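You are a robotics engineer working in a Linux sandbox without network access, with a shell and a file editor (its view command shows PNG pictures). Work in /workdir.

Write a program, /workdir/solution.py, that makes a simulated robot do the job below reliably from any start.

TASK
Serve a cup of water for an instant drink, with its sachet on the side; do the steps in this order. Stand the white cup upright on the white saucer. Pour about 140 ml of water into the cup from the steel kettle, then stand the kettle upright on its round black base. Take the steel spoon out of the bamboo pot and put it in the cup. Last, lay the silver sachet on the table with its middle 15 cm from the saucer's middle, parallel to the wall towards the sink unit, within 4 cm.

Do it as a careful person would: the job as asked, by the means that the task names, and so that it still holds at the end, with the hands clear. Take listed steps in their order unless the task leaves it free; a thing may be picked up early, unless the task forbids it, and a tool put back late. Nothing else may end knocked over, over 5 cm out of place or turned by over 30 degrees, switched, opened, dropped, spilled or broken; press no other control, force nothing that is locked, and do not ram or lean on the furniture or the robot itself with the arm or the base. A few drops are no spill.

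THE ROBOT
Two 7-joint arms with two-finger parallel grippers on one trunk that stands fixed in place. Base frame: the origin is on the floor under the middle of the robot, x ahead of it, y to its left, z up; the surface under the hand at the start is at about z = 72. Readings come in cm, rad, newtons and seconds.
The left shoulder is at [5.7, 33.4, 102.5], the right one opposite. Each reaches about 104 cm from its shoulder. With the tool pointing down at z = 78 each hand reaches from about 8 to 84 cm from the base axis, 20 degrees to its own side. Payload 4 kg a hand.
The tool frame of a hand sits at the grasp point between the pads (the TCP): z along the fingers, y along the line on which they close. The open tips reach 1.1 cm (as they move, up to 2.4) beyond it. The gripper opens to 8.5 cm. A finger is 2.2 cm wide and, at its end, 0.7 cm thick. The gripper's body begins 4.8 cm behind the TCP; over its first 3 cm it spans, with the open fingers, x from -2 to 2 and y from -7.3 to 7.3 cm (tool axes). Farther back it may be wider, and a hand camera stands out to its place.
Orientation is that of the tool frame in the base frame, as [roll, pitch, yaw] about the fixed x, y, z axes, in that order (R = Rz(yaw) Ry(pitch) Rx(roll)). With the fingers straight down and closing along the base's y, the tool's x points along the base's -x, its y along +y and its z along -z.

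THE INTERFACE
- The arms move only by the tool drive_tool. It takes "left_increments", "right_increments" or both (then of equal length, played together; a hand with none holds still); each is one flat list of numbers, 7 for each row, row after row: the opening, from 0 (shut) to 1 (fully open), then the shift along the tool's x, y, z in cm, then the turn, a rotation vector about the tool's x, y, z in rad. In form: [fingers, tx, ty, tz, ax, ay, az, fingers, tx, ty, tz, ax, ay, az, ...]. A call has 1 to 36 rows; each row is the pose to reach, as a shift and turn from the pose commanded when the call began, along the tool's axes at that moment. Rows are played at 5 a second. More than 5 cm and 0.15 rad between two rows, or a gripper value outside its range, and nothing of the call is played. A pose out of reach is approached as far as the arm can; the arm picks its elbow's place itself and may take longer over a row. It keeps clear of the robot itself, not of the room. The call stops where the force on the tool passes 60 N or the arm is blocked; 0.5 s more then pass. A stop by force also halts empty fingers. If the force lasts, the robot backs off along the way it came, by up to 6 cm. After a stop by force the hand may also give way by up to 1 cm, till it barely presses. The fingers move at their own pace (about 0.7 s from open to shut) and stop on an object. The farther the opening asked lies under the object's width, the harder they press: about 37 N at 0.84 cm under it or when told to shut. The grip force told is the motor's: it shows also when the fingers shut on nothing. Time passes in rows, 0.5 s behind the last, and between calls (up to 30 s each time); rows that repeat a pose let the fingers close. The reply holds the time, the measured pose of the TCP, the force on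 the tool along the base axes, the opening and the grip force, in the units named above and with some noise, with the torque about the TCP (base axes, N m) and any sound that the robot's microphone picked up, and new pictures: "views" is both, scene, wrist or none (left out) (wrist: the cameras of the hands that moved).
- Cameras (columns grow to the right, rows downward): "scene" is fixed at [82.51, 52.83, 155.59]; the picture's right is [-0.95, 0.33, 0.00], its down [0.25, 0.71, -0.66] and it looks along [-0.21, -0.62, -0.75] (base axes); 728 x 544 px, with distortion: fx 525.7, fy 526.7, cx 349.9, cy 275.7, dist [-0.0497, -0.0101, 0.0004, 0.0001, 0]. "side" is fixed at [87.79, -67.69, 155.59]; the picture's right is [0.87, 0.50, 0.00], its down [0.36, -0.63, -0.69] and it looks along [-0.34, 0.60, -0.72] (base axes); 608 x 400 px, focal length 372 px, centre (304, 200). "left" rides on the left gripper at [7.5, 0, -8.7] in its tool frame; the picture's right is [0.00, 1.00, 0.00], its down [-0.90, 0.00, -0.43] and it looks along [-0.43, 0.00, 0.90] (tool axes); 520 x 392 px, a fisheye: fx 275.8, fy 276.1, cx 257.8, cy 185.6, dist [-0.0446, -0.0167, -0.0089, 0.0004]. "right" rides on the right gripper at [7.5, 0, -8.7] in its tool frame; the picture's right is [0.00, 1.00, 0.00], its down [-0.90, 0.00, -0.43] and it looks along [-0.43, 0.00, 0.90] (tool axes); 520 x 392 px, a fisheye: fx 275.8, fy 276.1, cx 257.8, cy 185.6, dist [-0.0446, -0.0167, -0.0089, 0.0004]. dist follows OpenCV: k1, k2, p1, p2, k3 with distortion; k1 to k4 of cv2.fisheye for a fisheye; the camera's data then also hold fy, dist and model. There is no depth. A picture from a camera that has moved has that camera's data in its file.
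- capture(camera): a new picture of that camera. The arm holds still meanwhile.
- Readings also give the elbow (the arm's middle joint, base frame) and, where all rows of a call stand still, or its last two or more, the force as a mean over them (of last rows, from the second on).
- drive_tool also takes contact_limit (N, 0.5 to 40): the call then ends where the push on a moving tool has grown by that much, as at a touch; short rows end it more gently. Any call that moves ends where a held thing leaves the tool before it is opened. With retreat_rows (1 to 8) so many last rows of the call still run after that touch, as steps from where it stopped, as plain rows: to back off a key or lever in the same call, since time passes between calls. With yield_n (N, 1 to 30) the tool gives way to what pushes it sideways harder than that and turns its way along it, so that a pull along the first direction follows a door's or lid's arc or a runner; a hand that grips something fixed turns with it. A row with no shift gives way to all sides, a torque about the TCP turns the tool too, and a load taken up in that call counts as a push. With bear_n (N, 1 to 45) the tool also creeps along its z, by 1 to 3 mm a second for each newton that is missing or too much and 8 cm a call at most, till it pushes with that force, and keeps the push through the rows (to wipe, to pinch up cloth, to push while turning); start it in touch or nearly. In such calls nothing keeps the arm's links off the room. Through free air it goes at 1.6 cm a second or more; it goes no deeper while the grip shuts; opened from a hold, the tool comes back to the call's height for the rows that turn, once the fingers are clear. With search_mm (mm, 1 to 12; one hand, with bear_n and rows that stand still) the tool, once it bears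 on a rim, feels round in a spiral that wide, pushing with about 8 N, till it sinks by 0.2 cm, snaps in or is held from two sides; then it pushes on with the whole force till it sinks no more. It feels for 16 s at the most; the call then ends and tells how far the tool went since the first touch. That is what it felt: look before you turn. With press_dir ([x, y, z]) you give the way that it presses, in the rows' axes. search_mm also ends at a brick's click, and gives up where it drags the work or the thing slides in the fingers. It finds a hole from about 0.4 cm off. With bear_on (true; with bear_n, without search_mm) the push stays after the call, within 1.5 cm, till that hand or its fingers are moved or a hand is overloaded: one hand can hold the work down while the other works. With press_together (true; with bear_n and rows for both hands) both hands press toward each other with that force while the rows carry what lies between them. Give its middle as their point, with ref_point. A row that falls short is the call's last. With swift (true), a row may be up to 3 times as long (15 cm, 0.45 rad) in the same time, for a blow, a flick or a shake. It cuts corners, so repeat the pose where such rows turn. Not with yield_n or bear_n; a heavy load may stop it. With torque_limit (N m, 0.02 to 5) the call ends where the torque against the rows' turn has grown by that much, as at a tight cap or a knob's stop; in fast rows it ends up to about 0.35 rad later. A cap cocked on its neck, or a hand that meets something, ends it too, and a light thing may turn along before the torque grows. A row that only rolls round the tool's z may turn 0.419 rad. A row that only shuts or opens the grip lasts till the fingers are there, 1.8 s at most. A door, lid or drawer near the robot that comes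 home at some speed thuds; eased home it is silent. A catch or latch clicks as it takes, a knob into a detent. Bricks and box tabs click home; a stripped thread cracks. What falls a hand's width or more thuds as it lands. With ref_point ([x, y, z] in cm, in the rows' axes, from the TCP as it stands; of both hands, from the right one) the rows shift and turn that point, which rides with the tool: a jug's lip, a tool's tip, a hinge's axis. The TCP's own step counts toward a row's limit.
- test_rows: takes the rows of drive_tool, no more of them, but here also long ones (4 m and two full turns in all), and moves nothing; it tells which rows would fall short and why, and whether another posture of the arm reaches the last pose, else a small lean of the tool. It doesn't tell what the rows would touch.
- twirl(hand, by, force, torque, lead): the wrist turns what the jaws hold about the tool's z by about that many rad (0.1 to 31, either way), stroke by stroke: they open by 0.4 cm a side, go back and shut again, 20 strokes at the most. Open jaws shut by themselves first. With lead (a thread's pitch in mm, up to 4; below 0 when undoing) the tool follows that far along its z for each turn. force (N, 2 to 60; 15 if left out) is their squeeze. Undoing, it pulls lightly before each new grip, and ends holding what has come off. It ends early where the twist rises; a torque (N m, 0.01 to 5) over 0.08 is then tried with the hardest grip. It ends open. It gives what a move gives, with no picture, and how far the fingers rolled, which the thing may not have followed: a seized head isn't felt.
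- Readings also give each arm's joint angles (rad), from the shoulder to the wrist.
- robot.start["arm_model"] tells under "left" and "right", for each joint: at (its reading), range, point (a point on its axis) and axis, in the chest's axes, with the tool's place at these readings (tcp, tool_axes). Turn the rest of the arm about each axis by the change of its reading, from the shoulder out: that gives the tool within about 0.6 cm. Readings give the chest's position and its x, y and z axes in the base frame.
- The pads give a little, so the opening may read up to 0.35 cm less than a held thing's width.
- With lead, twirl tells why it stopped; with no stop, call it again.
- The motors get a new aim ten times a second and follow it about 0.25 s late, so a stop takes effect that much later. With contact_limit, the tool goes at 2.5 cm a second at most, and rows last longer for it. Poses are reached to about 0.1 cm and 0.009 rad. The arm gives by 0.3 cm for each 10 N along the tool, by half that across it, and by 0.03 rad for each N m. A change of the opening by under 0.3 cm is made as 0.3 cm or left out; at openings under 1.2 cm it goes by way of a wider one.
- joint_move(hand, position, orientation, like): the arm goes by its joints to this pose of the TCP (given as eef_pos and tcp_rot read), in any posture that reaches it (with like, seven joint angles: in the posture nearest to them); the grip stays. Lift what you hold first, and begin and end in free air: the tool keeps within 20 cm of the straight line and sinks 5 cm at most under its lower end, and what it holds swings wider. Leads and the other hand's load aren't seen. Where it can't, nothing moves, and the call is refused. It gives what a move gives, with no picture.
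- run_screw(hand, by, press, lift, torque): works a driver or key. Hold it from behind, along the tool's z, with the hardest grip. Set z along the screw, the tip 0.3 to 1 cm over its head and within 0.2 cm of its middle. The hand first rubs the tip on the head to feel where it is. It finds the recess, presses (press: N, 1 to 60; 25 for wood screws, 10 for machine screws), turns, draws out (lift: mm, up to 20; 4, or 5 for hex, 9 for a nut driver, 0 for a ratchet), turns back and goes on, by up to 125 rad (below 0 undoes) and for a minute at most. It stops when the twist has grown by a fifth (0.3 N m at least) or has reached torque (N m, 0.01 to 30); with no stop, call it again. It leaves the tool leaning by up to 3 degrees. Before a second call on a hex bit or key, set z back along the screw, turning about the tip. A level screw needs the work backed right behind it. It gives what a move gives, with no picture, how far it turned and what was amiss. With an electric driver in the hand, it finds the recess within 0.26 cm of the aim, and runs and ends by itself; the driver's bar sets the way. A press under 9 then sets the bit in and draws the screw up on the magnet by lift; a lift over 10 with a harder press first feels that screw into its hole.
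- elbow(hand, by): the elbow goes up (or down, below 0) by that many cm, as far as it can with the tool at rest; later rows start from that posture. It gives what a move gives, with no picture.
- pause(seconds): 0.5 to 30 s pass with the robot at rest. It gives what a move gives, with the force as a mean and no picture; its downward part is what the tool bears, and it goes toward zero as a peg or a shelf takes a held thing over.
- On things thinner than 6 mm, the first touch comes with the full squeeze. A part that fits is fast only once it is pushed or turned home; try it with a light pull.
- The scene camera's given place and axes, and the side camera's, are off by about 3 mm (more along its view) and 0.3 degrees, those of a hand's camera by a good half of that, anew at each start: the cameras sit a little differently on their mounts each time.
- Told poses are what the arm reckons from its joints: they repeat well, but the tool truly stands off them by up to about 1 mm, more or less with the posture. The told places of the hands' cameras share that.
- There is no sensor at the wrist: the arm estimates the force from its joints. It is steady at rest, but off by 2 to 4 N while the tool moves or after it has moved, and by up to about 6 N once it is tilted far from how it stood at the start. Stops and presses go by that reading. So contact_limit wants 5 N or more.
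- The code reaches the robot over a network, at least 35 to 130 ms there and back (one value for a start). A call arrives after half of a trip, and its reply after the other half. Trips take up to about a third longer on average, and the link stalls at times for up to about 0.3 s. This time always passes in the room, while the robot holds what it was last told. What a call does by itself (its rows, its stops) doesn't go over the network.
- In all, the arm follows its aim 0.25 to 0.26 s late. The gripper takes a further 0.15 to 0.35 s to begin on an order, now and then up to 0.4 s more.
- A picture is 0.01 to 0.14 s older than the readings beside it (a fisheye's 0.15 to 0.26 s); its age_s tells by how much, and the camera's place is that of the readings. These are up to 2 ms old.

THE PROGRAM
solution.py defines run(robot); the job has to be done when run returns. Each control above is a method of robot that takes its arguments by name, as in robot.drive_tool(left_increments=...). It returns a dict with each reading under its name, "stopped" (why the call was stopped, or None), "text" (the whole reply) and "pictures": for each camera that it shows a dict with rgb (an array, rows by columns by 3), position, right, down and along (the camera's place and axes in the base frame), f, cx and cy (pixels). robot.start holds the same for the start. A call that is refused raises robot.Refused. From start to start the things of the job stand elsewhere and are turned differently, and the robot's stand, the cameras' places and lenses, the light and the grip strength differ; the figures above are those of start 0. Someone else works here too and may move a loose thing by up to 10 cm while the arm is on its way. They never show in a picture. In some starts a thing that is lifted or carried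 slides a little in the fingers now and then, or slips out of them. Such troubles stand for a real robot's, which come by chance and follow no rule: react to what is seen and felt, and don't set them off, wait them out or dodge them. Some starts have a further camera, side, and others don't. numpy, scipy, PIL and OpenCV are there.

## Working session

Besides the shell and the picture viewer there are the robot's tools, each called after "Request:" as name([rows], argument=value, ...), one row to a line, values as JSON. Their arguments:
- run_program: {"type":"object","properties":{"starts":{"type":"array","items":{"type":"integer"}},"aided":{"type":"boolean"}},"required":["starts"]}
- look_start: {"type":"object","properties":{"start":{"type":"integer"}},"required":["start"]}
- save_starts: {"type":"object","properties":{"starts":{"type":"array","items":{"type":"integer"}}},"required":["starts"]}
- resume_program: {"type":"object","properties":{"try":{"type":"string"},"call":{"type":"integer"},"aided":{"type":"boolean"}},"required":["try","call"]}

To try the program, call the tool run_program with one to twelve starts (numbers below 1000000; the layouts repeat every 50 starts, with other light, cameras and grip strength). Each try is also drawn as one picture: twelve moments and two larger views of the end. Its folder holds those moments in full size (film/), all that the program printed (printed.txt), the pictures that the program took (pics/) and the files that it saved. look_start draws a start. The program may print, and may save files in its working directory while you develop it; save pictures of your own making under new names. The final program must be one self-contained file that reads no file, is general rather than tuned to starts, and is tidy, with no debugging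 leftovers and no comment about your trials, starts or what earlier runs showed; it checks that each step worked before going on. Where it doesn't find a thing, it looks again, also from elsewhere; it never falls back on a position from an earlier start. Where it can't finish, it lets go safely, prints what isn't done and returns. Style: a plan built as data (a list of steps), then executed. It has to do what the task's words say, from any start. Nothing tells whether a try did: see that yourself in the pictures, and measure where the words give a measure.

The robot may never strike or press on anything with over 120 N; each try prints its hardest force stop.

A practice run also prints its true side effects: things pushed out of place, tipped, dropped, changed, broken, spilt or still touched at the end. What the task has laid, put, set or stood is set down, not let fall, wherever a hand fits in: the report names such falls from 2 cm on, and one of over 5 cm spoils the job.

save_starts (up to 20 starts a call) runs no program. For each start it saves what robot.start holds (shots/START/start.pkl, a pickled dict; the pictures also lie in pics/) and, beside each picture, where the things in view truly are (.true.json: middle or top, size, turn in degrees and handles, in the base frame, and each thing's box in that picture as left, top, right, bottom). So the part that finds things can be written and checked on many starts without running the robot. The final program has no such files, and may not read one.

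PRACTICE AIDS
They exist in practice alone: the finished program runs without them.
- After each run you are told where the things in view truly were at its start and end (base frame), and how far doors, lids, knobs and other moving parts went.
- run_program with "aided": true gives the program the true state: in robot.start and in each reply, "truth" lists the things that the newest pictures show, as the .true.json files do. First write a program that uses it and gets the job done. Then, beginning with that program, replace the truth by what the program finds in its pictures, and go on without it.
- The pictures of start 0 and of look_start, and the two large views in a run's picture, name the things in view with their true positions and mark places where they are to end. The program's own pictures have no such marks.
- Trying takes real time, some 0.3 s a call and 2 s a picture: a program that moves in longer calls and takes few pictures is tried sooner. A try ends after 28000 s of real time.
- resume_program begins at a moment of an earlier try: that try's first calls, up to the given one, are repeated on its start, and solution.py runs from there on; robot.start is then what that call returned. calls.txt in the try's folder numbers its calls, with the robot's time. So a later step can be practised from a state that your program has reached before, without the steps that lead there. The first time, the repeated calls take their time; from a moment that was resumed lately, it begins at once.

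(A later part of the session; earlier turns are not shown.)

View /tmp/v.png

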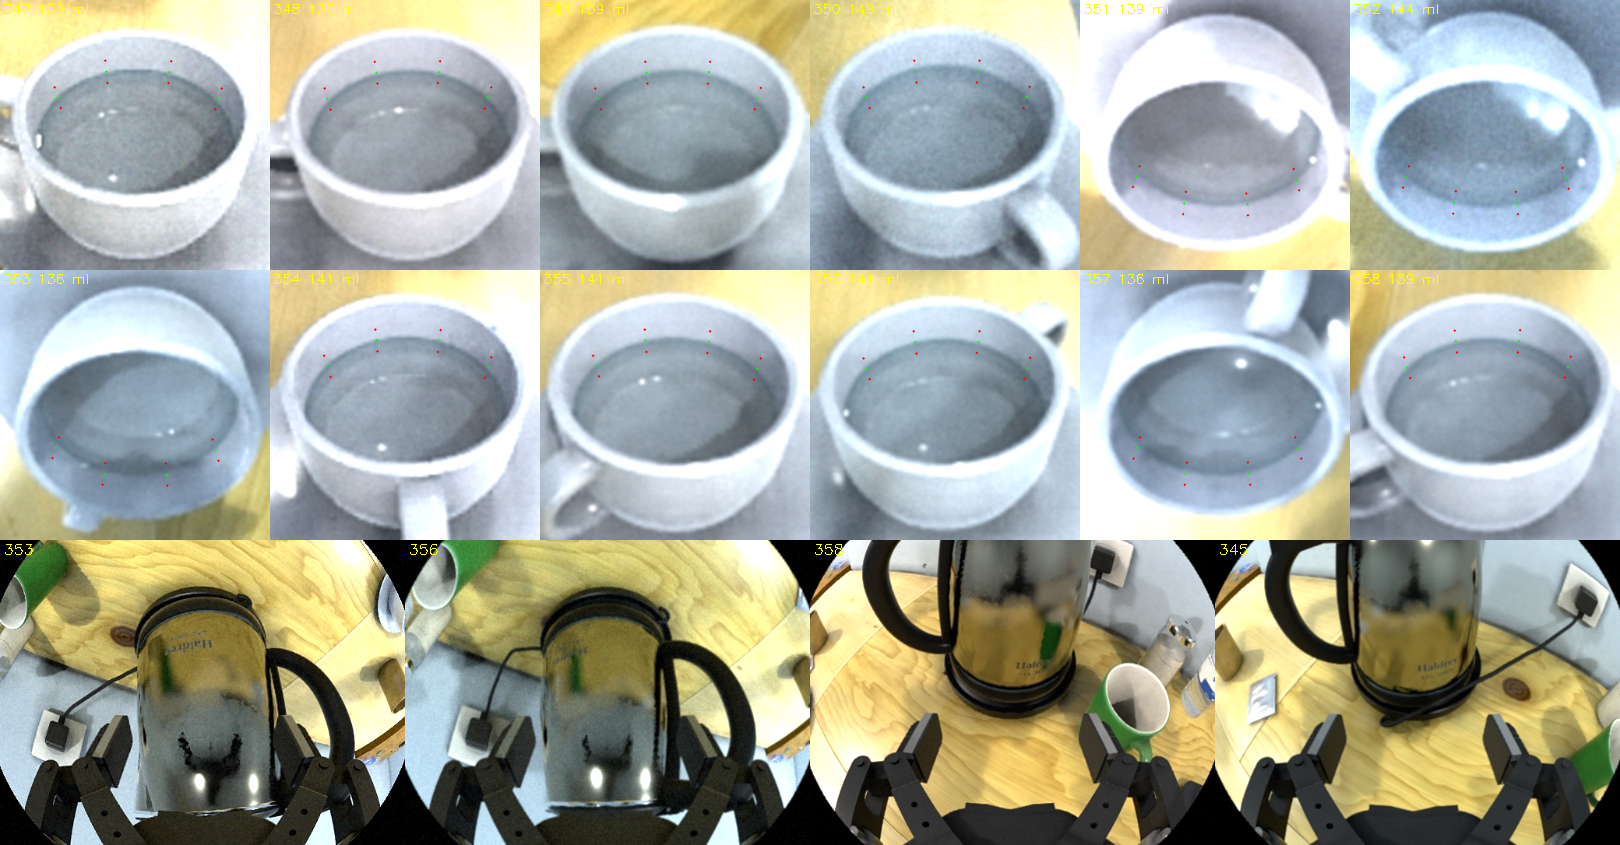

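Request:
run_program(starts=[359,360,361,362,363,364,365,366,367,368,369,370])

```text
start 359: the program ran to its end; ended at 603 s after 338 calls; force stops 0; side effects: none; picture: runs/052_start359/film.png
truly, at the start (base frame, cm): cup middle [50.8, 33.8, 75.0], turned -67.0 degrees; saucer middle [48.0, -11.4, 72.9], turned -90.0 degrees; electric kettle middle [56.9, -35.3, 82.9], turned -34.0 degrees; kettle base top [96.6, -26.9, 73.6], turned 58.0 degrees; spoon middle [78.7, 16.1, 79.9], turned 142.0 degrees; drink sachet middle [65.6, 17.2, 72.5], turned 65.0 degrees; pale worktable top top [77.7, -14.0, 72.0], turned -90.0 degrees; kettle lid middle [54.0, -33.4, 92.6], turned to -0.0 degrees (shut 0.0, open 78.0); kettle switch middle [62.8, -39.3, 93.7], turned to 0.0 degrees (shut 0.0, open 14.0); tear strip middle [61.9, 18.9, 72.5], turned 65.0 degrees
truly, at the end (base frame, cm): cup middle [48.9, -12.7, 75.5], turned -64.0 degrees; saucer middle [48.0, -11.4, 72.9], turned -90.0 degrees; electric kettle middle [96.2, -26.4, 84.8], turned 123.0 degrees; kettle base top [98.6, -28.7, 73.6], turned 46.0 degrees; spoon middle [52.5, -10.7, 78.1], turned -169.0 degrees; drink sachet middle [48.6, -27.2, 72.5], turned 21.0 degrees; pale worktable top top [77.7, -14.0, 72.0], turned -90.0 degrees; tear strip middle [47.2, -23.3, 72.5], turned 21.0 degrees
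truly, parts that move: kettle lid turns from 0 (shut) to 78 (open) degrees: -0 at the start, -0 to -0 on the way, -0 at the end; kettle switch turns from 0 (shut) to 14 (open) degrees: 0 at the start, 0 to 0 on the way, 0 at the end; kitchen scale tare button slides from 0 (shut) to 2 (open) mm: -0 at the start, -0 to -0 on the way, -0 at the end
Trouble while trying to put the spoon in the cup: joint_move was refused: it found no way there; nothing moved.
The cup is served.

start 360: the program ran to its end; ended at 454 s after 281 calls; force stops 0; side effects: none; picture: runs/052_start360/film.png
truly, at the start (base frame, cm): cup middle [72.4, 37.2, 75.0], turned 161.0 degrees; saucer middle [56.5, -6.0, 72.9], turned -90.0 degrees; electric kettle middle [61.7, -37.7, 82.9], turned 59.0 degrees; kettle base top [98.8, -36.9, 73.6], turned 47.0 degrees; spoon middle [78.7, 16.1, 79.9], turned 142.0 degrees; drink sachet middle [92.1, -8.7, 72.5], turned 135.0 degrees; pale worktable top top [77.7, -14.0, 72.0], turned -90.0 degrees; kettle switch middle [65.4, -31.6, 93.7], turned to 0.0 degrees (shut 0.0, open 14.0); kettle lid middle [60.0, -40.7, 92.6], turned to -0.0 degrees (shut 0.0, open 78.0); bamboo pot middle [80.0, 15.0, 77.0], turned -90.0 degrees
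truly, at the end (base frame, cm): cup middle [55.7, -5.5, 75.5], turned 161.0 degrees; saucer middle [56.5, -6.0, 72.9], turned -90.0 degrees; electric kettle middle [97.2, -34.6, 84.5], turned 128.0 degrees; kettle base top [99.1, -37.2, 73.6], turned 47.0 degrees; spoon middle [60.8, -4.2, 78.1], turned -158.0 degrees; drink sachet middle [56.6, -20.5, 72.5], turned 180.0 degrees; pale worktable top top [77.7, -14.0, 72.0], turned -90.0 degrees; tear strip middle [56.6, -24.6, 72.5], turned 180.0 degrees
truly, parts that move: kettle switch turns from 0 (shut) to 14 (open) degrees: 0 at the start, 0 to 0 on the way, 0 at the end; kettle lid turns from 0 (shut) to 78 (open) degrees: -0 at the start, -0 to -0 on the way, -0 at the end
The cup is served.

start 361: the program ran to its end; ended at 432 s after 274 calls; force stops 0; side effects: none; picture: runs/052_start361/film.png
truly, at the start (base frame, cm): cup middle [38.9, 2.4, 75.0], turned 112.0 degrees; saucer middle [55.9, -1.8, 72.9], turned -90.0 degrees; electric kettle middle [51.0, -25.9, 82.9], turned 159.0 degrees; kettle base top [87.7, -37.9, 74.1], turned 56.0 degrees; spoon middle [68.7, 16.1, 79.9], turned 142.0 degrees; drink sachet middle [68.1, -4.7, 72.5], turned 149.0 degrees; pale worktable top top [67.7, -14.0, 72.0], turned -90.0 degrees; kettle switch middle [44.3, -23.4, 93.7], turned to 0.0 degrees (shut 0.0, open 14.0); kettle lid middle [54.2, -27.2, 92.6], turned to -0.0 degrees (shut 0.0, open 78.0); tear strip middle [66.0, -8.2, 72.5], turned 149.0 degrees; bamboo pot middle [70.0, 15.0, 77.0], turned -90.0 degrees
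truly, at the end (base frame, cm): cup middle [55.6, -0.8, 75.5], turned 112.0 degrees; saucer middle [55.9, -1.8, 72.9], turned -90.0 degrees; electric kettle middle [83.9, -37.0, 85.2], turned 145.0 degrees; kettle base top [87.4, -38.0, 74.0], turned 56.0 degrees; spoon middle [58.2, 1.7, 78.1], turned -117.0 degrees; drink sachet middle [56.5, -16.2, 72.5], turned 150.0 degrees; pale worktable top top [67.7, -14.0, 72.0], turned -90.0 degrees; kettle switch middle [77.5, -33.7, 96.1], turned to -0.0 degrees (shut 0.0, open 14.0); tear strip middle [54.5, -19.8, 72.5], turned 150.0 degrees
truly, parts that move: kettle switch turns from 0 (shut) to 14 (open) degrees: 0 at the start, 0 to 0 on the way, -0 at the end; kettle lid turns from 0 (shut) to 78 (open) degrees: -0 at the start, -0 to -0 on the way, -0 at the end
Trouble while trying to stand the kettle on its base: the right arm finds no clear way.
The cup is served.

start 362: the program ran to its end; ended at 454 s after 265 calls; force stops 0; side effects: none; picture: runs/052_start362/film.png
truly, at the start (base frame, cm): cup middle [46.6, 18.1, 75.0], turned -75.0 degrees; saucer middle [51.7, -1.5, 72.9], turned -90.0 degrees; electric kettle middle [44.8, -24.2, 82.9], turned 173.0 degrees; kettle base top [98.1, -20.2, 73.6], turned -119.0 degrees; spoon middle [73.7, 16.1, 79.9], turned 142.0 degrees; drink sachet middle [80.3, -13.8, 72.5], turned -149.0 degrees; pale worktable top top [72.7, -14.0, 72.0], turned -90.0 degrees; kettle switch middle [37.7, -23.4, 93.7], turned to 0.0 degrees (shut 0.0, open 14.0); kettle lid middle [48.2, -24.6, 92.6], turned to -0.0 degrees (shut 0.0, open 78.0); bamboo pot middle [75.0, 15.0, 77.0], turned -90.0 degrees
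truly, at the end (base frame, cm): cup middle [52.3, -2.7, 75.5], turned -74.0 degrees; saucer middle [51.7, -1.5, 72.9], turned -90.0 degrees; electric kettle middle [96.0, -17.8, 84.5], turned 128.0 degrees; kettle base top [98.1, -20.2, 73.6], turned -119.0 degrees; spoon middle [53.9, 2.4, 78.1], turned -116.0 degrees; drink sachet middle [51.7, -16.7, 72.5], turned -59.0 degrees; pale worktable top top [72.7, -14.0, 72.0], turned -90.0 degrees
truly, parts that move: kettle switch turns from 0 (shut) to 14 (open) degrees: 0 at the start, 0 to 0 on the way, 0 at the end; kettle lid turns from 0 (shut) to 78 (open) degrees: -0 at the start, -0 to -0 on the way, -0 at the end
The cup is served.

start 363: the program ran to its end; ended at 439 s after 266 calls; force stops 0; side effects: none; picture: runs/052_start363/film.png
truly, at the start (base frame, cm): cup middle [37.7, 28.5, 75.0], turned 95.0 degrees; saucer middle [58.9, -3.8, 72.9], turned -90.0 degrees; electric kettle middle [48.3, -27.4, 82.9], turned -170.0 degrees; kettle base top [79.6, -36.3, 73.6], turned -61.0 degrees; spoon middle [63.7, 11.1, 79.9], turned 142.0 degrees; drink sachet middle [82.0, -8.3, 72.5], turned 160.0 degrees; pale worktable top top [62.7, -19.0, 72.0], turned -90.0 degrees; kettle lid middle [51.7, -26.8, 92.6], turned to -0.0 degrees (shut 0.0, open 78.0); kettle switch middle [41.2, -28.6, 93.7], turned to 0.0 degrees (shut 0.0, open 14.0); bamboo pot middle [65.0, 10.0, 77.0], turned -90.0 degrees; tear strip middle [80.6, -12.2, 72.5], turned 160.0 degrees; kettle base middle [79.6, -36.3, 73.2], turned -61.0 degrees
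truly, at the end (base frame, cm): cup middle [58.7, -2.6, 75.5], turned 97.0 degrees; saucer middle [58.9, -3.8, 72.9], turned -90.0 degrees; electric kettle middle [76.6, -34.8, 84.5], turned 148.0 degrees; kettle base top [79.6, -36.3, 73.6], turned -61.0 degrees; spoon middle [61.7, -0.7, 78.1], turned -135.0 degrees; drink sachet middle [59.2, -18.3, 72.5], turned 161.0 degrees; pale worktable top top [62.7, -19.0, 72.0], turned -90.0 degrees; kettle switch middle [70.6, -31.0, 95.4], turned to 0.0 degrees (shut 0.0, open 14.0); kettle lid middle [79.6, -36.7, 94.2], turned to -0.0 degrees (shut 0.0, open 78.0); tear strip middle [57.9, -22.2, 72.5], turned 161.0 degrees
truly, parts that move: kettle lid turns from 0 (shut) to 78 (open) degrees: -0 at the start, -0 to -0 on the way, -0 at the end; kettle switch turns from 0 (shut) to 14 (open) degrees: 0 at the start, 0 to 0 on the way, 0 at the end
The cup is served.

start 364: the program ran to its end; ended at 404 s after 267 calls; force stops 0; side effects: none; picture: runs/052_start364/film.png
truly, at the start (base frame, cm): cup middle [41.8, 24.2, 75.0], turned 30.0 degrees; saucer middle [47.9, 3.4, 72.9], turned -90.0 degrees; electric kettle middle [45.2, -24.0, 82.9], turned 101.0 degrees; kettle base top [93.8, -31.9, 73.6], turned 36.0 degrees; spoon middle [73.7, 21.1, 79.9], turned 142.0 degrees; drink sachet middle [97.7, 9.3, 72.5], turned -97.0 degrees; pale worktable top top [72.7, -9.0, 72.0], turned -90.0 degrees; kettle switch middle [43.7, -17.0, 93.7], turned to 0.0 degrees (shut 0.0, open 14.0); kettle lid middle [45.8, -27.5, 92.6], turned to -0.0 degrees (shut 0.0, open 78.0); bamboo pot middle [75.0, 20.0, 77.0], turned -90.0 degrees
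truly, at the end (base frame, cm): cup middle [49.1, 3.9, 75.5], turned 32.0 degrees; saucer middle [47.9, 3.4, 72.9], turned -90.0 degrees; electric kettle middle [91.2, -29.7, 84.5], turned 138.0 degrees; kettle base top [93.8, -31.9, 73.6], turned 36.0 degrees; spoon middle [48.9, 7.4, 78.1], turned -107.0 degrees; drink sachet middle [47.4, -11.9, 72.5], turned -52.0 degrees; pale worktable top top [72.7, -9.0, 72.0], turned -90.0 degrees
truly, parts that move: kettle switch turns from 0 (shut) to 14 (open) degrees: 0 at the start, 0 to 0 on the way, 0 at the end; kettle lid turns from 0 (shut) to 78 (open) degrees: -0 at the start, -0 to -0 on the way, -0 at the end
The cup is served.

start 365: the program ran to its end; ended at 469 s after 276 calls; force stops 0; side effects: none; picture: runs/052_start365/film.png
truly, at the start (base frame, cm): cup middle [38.1, 29.0, 75.0], turned -128.0 degrees; saucer middle [51.3, 11.0, 72.9], turned -90.0 degrees; electric kettle middle [45.1, -16.3, 82.9], turned 9.0 degrees; kettle base top [88.8, -31.9, 73.6], turned 47.0 degrees; spoon middle [68.7, 21.1, 79.9], turned 142.0 degrees; drink sachet middle [84.9, 12.9, 72.5], turned 16.0 degrees; pale worktable top top [67.7, -9.0, 72.0], turned -90.0 degrees; kettle lid middle [41.7, -16.8, 92.6], turned to -0.0 degrees (shut 0.0, open 78.0); kettle switch middle [52.2, -15.1, 93.7], turned to 0.0 degrees (shut 0.0, open 14.0)
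truly, at the end (base frame, cm): cup middle [50.3, 9.9, 75.5], turned -125.0 degrees; saucer middle [51.3, 11.0, 72.9], turned -90.0 degrees; electric kettle middle [86.1, -30.5, 84.5], turned 149.0 degrees; kettle base top [88.9, -32.0, 73.6], turned 47.0 degrees; spoon middle [55.3, 11.6, 78.1], turned -174.0 degrees; drink sachet middle [51.5, -4.5, 72.5], turned 14.0 degrees; pale worktable top top [67.7, -9.0, 72.0], turned -90.0 degrees; kettle switch middle [80.0, -26.8, 95.3], turned to 0.0 degrees (shut 0.0, open 14.0); kitchen scale tare button middle [63.4, -75.5, 73.9], slid to -0.0 (shut 0.0, open 0.2)
truly, parts that move: kettle lid turns from 0 (shut) to 78 (open) degrees: -0 at the start, -0 to -0 on the way, -0 at the end; kettle switch turns from 0 (shut) to 14 (open) degrees: 0 at the start, 0 to 0 on the way, 0 at the end; kitchen scale tare button slides from 0 (shut) to 2 (open) mm: -0 at the start, -0 to -0 on the way, -0 at the end
The cup is served.

start 366: the program ran to its end; ended at 513 s after 318 calls; force stops 0; side effects: none; picture: runs/052_start366/film.png
truly, at the start (base frame, cm): cup middle [44.3, 14.6, 75.0], turned 82.0 degrees; saucer middle [65.3, -3.0, 72.9], turned -90.0 degrees; electric kettle middle [46.6, -33.9, 82.9], turned -15.0 degrees; kettle base top [100.1, -12.7, 73.6], turned -18.0 degrees; spoon middle [73.7, 21.1, 79.9], turned 142.0 degrees; drink sachet middle [81.9, -3.3, 72.5], turned -108.0 degrees; pale worktable top top [72.7, -9.0, 72.0], turned -90.0 degrees; kettle lid middle [43.3, -33.0, 92.6], turned to -0.0 degrees (shut 0.0, open 78.0); kettle switch middle [53.5, -35.8, 93.7], turned to 0.0 degrees (shut 0.0, open 14.0); bamboo pot middle [75.0, 20.0, 77.0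], turned -90.0 degrees
truly, at the end (base frame, cm): cup middle [65.6, -1.8, 75.5], turned 82.0 degrees; saucer middle [65.3, -3.0, 72.9], turned -90.0 degrees; electric kettle middle [98.2, -10.9, 84.5], turned 137.0 degrees; kettle base top [100.8, -12.9, 73.6], turned -23.0 degrees; spoon middle [69.7, -2.4, 78.1], turned -173.0 degrees; drink sachet middle [65.7, -18.9, 72.5], turned 27.0 degrees; pale worktable top top [72.7, -9.0, 72.0], turned -90.0 degrees
truly, parts that move: kettle lid turns from 0 (shut) to 78 (open) degrees: -0 at the start, -0 to -0 on the way, -0 at the end; kettle switch turns from 0 (shut) to 14 (open) degrees: 0 at the start, 0 to 0 on the way, 0 at the end
Trouble while trying to stand the cup on the saucer: the cup seems to have moved.
The cup is served.

start 367: the program ran to its end; ended at 479 s after 298 calls; force stops 0; side effects: none; picture: runs/052_start367/film.png
truly, at the start (base frame, cm): cup middle [42.5, 12.6, 75.0], turned 39.0 degrees; saucer middle [64.3, 3.2, 72.9], turned -90.0 degrees; electric kettle middle [60.7, -40.2, 82.9], turned -100.0 degrees; kettle base top [89.3, -18.4, 73.6], turned -74.0 degrees; spoon middle [73.7, 21.1, 79.9], turned 142.0 degrees; drink sachet middle [85.8, 4.0, 72.5], turned 122.0 degrees; pale worktable top top [72.7, -9.0, 72.0], turned -90.0 degrees; kettle lid middle [61.2, -36.8, 92.6], turned to -0.0 degrees (shut 0.0, open 78.0); kettle switch middle [59.5, -47.3, 93.7], turned to 0.0 degrees (shut 0.0, open 14.0); bamboo pot middle [75.0, 20.0, 77.0], turned -90.0 degrees
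truly, at the end (base frame, cm): cup middle [65.5, 3.8, 75.5], turned 36.0 degrees; saucer middle [64.3, 3.2, 72.9], turned -90.0 degrees; electric kettle middle [85.9, -17.2, 84.5], turned 158.0 degrees; kettle base top [89.3, -18.4, 73.6], turned -74.0 degrees; spoon middle [68.7, 2.5, 78.1], turned 172.0 degrees; drink sachet middle [64.0, -11.5, 72.5], turned 39.0 degrees; pale worktable top top [72.7, -9.0, 72.0], turned -90.0 degrees
truly, parts that move: kettle lid turns from 0 (shut) to 78 (open) degrees: -0 at the start, -0 to -0 on the way, -0 at the end; kettle switch turns from 0 (shut) to 14 (open) degrees: 0 at the start, 0 to 0 on the way, 0 at the end; kitchen scale tare button slides from 0 (shut) to 2 (open) mm: -0 at the start, -0 to -0 on the way, -0 at the end
Trouble while trying to lay the sachet beside the saucer: left hand: stopped in row 9 (left hand): the held thing left the tool; the commanded pose is now the measured one.
The cup is served.

start 368: the program ran to its end; ended at 449 s after 302 calls; force stops 0; side effects: none; picture: runs/052_start368/film.png
truly, at the start (base frame, cm): cup middle [64.4, 42.5, 75.0], turned 178.0 degrees; saucer middle [54.9, 2.5, 72.9], turned -90.0 degrees; electric kettle middle [53.2, -35.5, 82.9], turned -158.0 degrees; kettle base top [95.3, -18.3, 73.6], turned 65.0 degrees; spoon middle [68.7, 21.1, 79.9], turned 142.0 degrees; drink sachet middle [68.7, -10.3, 72.5], turned 15.0 degrees; pale worktable top top [67.7, -9.0, 72.0], turned -90.0 degrees; kettle switch middle [46.6, -38.2, 93.7], turned to 0.0 degrees (shut 0.0, open 14.0); kettle lid middle [56.4, -34.2, 92.6], turned to -0.0 degrees (shut 0.0, open 78.0); tear strip middle [67.6, -6.4, 72.5], turned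 15.0 degrees; bamboo pot middle [70.0, 20.0, 77.0], turned -90.0 degrees
truly, at the end (base frame, cm): cup middle [53.7, 2.3, 75.5], turned -179.0 degrees; saucer middle [54.9, 2.5, 72.9], turned -90.0 degrees; electric kettle middle [92.8, -16.1, 85.2], turned 126.0 degrees; kettle base top [95.8, -19.2, 73.6], turned 69.0 degrees; spoon middle [58.3, 5.2, 78.1], turned -141.0 degrees; drink sachet middle [54.7, -13.1, 72.5], turned -30.0 degrees; pale worktable top top [67.7, -9.0, 72.0], turned -90.0 degrees; kitchen scale tare button middle [63.4, -75.5, 73.9], slid to -0.0 (shut 0.0, open 0.2)
truly, parts that move: kettle switch turns from 0 (shut) to 14 (open) degrees: 0 at the start, 0 to 0 on the way, 0 at the end; kettle lid turns from 0 (shut) to 78 (open) degrees: -0 at the start, -0 to -0 on the way, -0 at the end; kitchen scale tare button slides from 0 (shut) to 2 (open) mm: -0 at the start, -0 to -0 on the way, -0 at the end
Trouble while trying to put the spoon in the cup: the left fingers closed to 0.0 cm.
The cup is served.

start 369: the program ran to its end; ended at 434 s after 263 calls; force stops 0; side effects: none; picture: runs/052_start369/film.png
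truly, at the start (base frame, cm): cup middle [63.2, 36.0, 75.0], turned -9.0 degrees; saucer middle [57.6, 16.9, 72.9], turned -90.0 degrees; electric kettle middle [57.7, -35.0, 82.9], turned -169.0 degrees; kettle base top [91.1, -29.9, 73.6], turned -138.0 degrees; spoon middle [73.7, 16.1, 79.9], turned 142.0 degrees; drink sachet middle [96.4, -10.6, 72.5], turned -142.0 degrees; pale worktable top top [72.7, -14.0, 72.0], turned -90.0 degrees; kettle switch middle [50.7, -36.5, 93.7], turned to 0.0 degrees (shut 0.0, open 14.0); kettle lid middle [61.1, -34.4, 92.6], turned to -0.0 degrees (shut 0.0, open 78.0); bamboo pot middle [75.0, 15.0, 77.0], turned -90.0 degrees
truly, at the end (base frame, cm): cup middle [58.6, 16.1, 75.5], turned -12.0 degrees; saucer middle [57.6, 16.9, 72.9], turned -90.0 degrees; electric kettle middle [88.3, -28.4, 84.5], turned 148.0 degrees; kettle base top [91.1, -29.9, 73.6], turned -138.0 degrees; spoon middle [66.7, 23.0, 76.1], turned -150.0 degrees; drink sachet middle [57.3, 1.6, 72.5], turned -52.0 degrees; pale worktable top top [72.7, -14.0, 72.0], turned -90.0 degrees
truly, parts that move: kettle switch turns from 0 (shut) to 14 (open) degrees: 0 at the start, 0 to 0 on the way, 0 at the end; kettle lid turns from 0 (shut) to 78 (open) degrees: -0 at the start, -0 to -0 on the way, -0 at the end; kitchen scale tare button slides from 0 (shut) to 2 (open) mm: -0 at the start, -0 to -0 on the way, -0 at the end
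The cup is served.

start 370: the program ran to its end; ended at 506 s after 316 calls; force stops 0; side effects: none; picture: runs/052_start370/film.png
truly, at the start (base frame, cm): cup middle [50.7, 42.4, 75.0], turned -83.0 degrees; saucer middle [47.0, 13.8, 72.9], turned -90.0 degrees; electric kettle middle [68.5, -16.6, 82.9], turned -93.0 degrees; kettle base top [98.8, -31.9, 73.6], turned 28.0 degrees; spoon middle [78.7, 21.1, 79.9], turned 142.0 degrees; drink sachet middle [98.5, -1.1, 72.5], turned -130.0 degrees; pale worktable top top [77.7, -9.0, 72.0], turned -90.0 degrees; kettle lid middle [68.7, -13.1, 92.6], turned to -0.0 degrees (shut 0.0, open 78.0); kettle switch middle [68.2, -23.7, 93.7], turned to 0.0 degrees (shut 0.0, open 14.0); bamboo pot middle [80.0, 20.0, 77.0], turned -90.0 degrees
truly, at the end (base frame, cm): cup middle [47.1, 12.4, 75.5], turned -84.0 degrees; saucer middle [47.0, 13.8, 72.9], turned -90.0 degrees; electric kettle middle [96.5, -29.2, 84.5], turned 128.0 degrees; kettle base top [98.7, -31.9, 73.6], turned 28.0 degrees; spoon middle [50.8, 15.5, 78.1], turned -156.0 degrees; drink sachet middle [46.6, -1.2, 72.5], turned -83.0 degrees; pale worktable top top [77.7, -9.0, 72.0], turned -90.0 degrees
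truly, parts that move: kettle lid turns from 0 (shut) to 78 (open) degrees: -0 at the start, -0 to -0 on the way, -0 at the end; kettle switch turns from 0 (shut) to 14 (open) degrees: 0 at the start, 0 to 0 on the way, 0 at the end
Trouble while trying to put the spoon in the cup: left hand: stopped in row 26 (left hand): the held thing left the tool; the commanded pose is now the measured one.
The cup is served.
```

```bash
cd /workdir; cmp solution.py /tmp/final_b.py && echo same; python3 dev/water.py 052; ls runs/052_start369 runs/052_start369/pics runs/052_start369/film; cat runs/052_start369/printed.txt; tail -60 runs/052_start369/calls.txt
```

```text
same
['359 131 ml', '360 136 ml', '361 133 ml', '362 136 ml', '363 144 ml', '364 139 ml', '365 136 ml', '366 149 ml', '367 136 ml', '368 136 ml', '369 139 ml', '370 136 ml']
runs/052_start369:
calls.txt
film
film.png
pics
printed.txt
solution.py

runs/052_start369/film:
00_0s.png
01_18s.png
02_49s.png
03_73s.png
04_103s.png
05_125s.png
06_168s.png
07_201s.png
08_254s.png
09_304s.png
10_375s.png
11_434s.png

runs/052_start369/pics:
000_left.json
000_left.png
000_right.json
000_right.png
000_scene.json
000_scene.png
000_side.json
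000_side.png
007_left.json
007_left.png
011_left.json
011_left.png
019_right.json
019_right.png
022_right.json
022_right.png
026_right.json
026_right.png
032_left.json
032_left.png
035_left.json
035_left.png
041_right.json
041_right.png
049_right.json
049_right.png
060_right.json
060_right.png
066_left.json
066_left.png
070_left.json
070_left.png
076_left.json
076_left.png
079_left.json
079_left.png
087_left.json
087_left.png
088_left.json
088_left.png
093_right.json
093_right.png
096_right.json
096_right.png
103_right.json
103_right.png
114_left.json
114_left.png
116_left.json
116_left.png
118_left.json
118_left.png
120_left.json
120_left.png
122_left.json
122_left.png
124_left.json
124_left.png
126_left.json
126_left.png
128_left.json
128_left.png
130_left.json
130_left.png
132_left.json
132_left.png
134_left.json
134_left.png
136_left.json
136_left.png
139_left.json
139_left.png
141_left.json
141_left.png
143_left.json
143_left.png
145_left.json
145_left.png
147_left.json
147_left.png
149_left.json
149_left.png
151_left.json
151_left.png
153_left.json
153_left.png
155_left.json
155_left.png
157_left.json
157_left.png
159_left.json
159_left.png
161_left.json
161_left.png
164_left.json
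164_left.png
166_left.json
166_left.png
168_left.json
168_left.png
170_left.json
170_left.png
172_left.json
172_left.png
188_left.json
188_left.png
193_right.json
193_right.png
197_right.json
197_right.png
206_right.json
206_right.png
219_right.json
219_right.png
224_right.json
224_right.png
227_right.json
227_right.png
231_right.json
231_right.png
236_left.json
236_left.png
239_left.json
239_left.png
256_left.json
256_left.png
257_left.json
257_left.png
260_left.json
260_left.png
264_left.json
264_left.png
276_left.json
276_left.png
281_right.json
281_right.png
286_right.json
286_right.png
298_right.json
298_right.png
The cup is served.
204 331.0 s capture
205 332.2 s drive_tool
206 333.0 s drive_tool
207 333.1 s capture
208 338.1 s joint_move
209 340.2 s joint_move
210 342.7 s joint_move
211 343.4 s drive_tool
212 344.9 s drive_tool
213 346.6 s drive_tool
214 348.5 s drive_tool
215 350.1 s drive_tool
216 356.0 s drive_tool
217 358.7 s drive_tool
218 360.1 s drive_tool
219 361.4 s drive_tool
220 364.2 s drive_tool
221 365.0 s drive_tool
222 365.1 s capture
223 365.1 s capture
224 367.8 s drive_tool
225 368.6 s drive_tool
226 368.6 s capture
227 371.2 s drive_tool
228 371.9 s drive_tool
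229 372.9 s drive_tool
230 372.9 s capture
231 374.5 s drive_tool
232 375.4 s drive_tool
233 377.2 s drive_tool
234 378.9 s drive_tool
235 382.8 s drive_tool
236 384.4 s drive_tool
237 385.6 s drive_tool
238 386.9 s drive_tool
239 388.7 s drive_tool
240 389.4 s drive_tool
241 389.5 s capture
242 392.9 s drive_tool
243 397.6 s drive_tool
244 398.4 s drive_tool
245 398.5 s capture
246 403.1 s drive_tool
247 405.4 s joint_move
248 406.1 s drive_tool
249 407.1 s drive_tool
250 407.2 s capture
251 408.1 s drive_tool
252 409.5 s drive_tool
253 411.6 s drive_tool
254 416.3 s drive_tool
255 418.4 s drive_tool
256 419.6 s drive_tool
257 420.9 s drive_tool
258 425.2 s drive_tool
259 426.4 s joint_move
260 427.1 s drive_tool
261 427.2 s capture
262 431.8 s drive_tool
263 434.3 s joint_move
```

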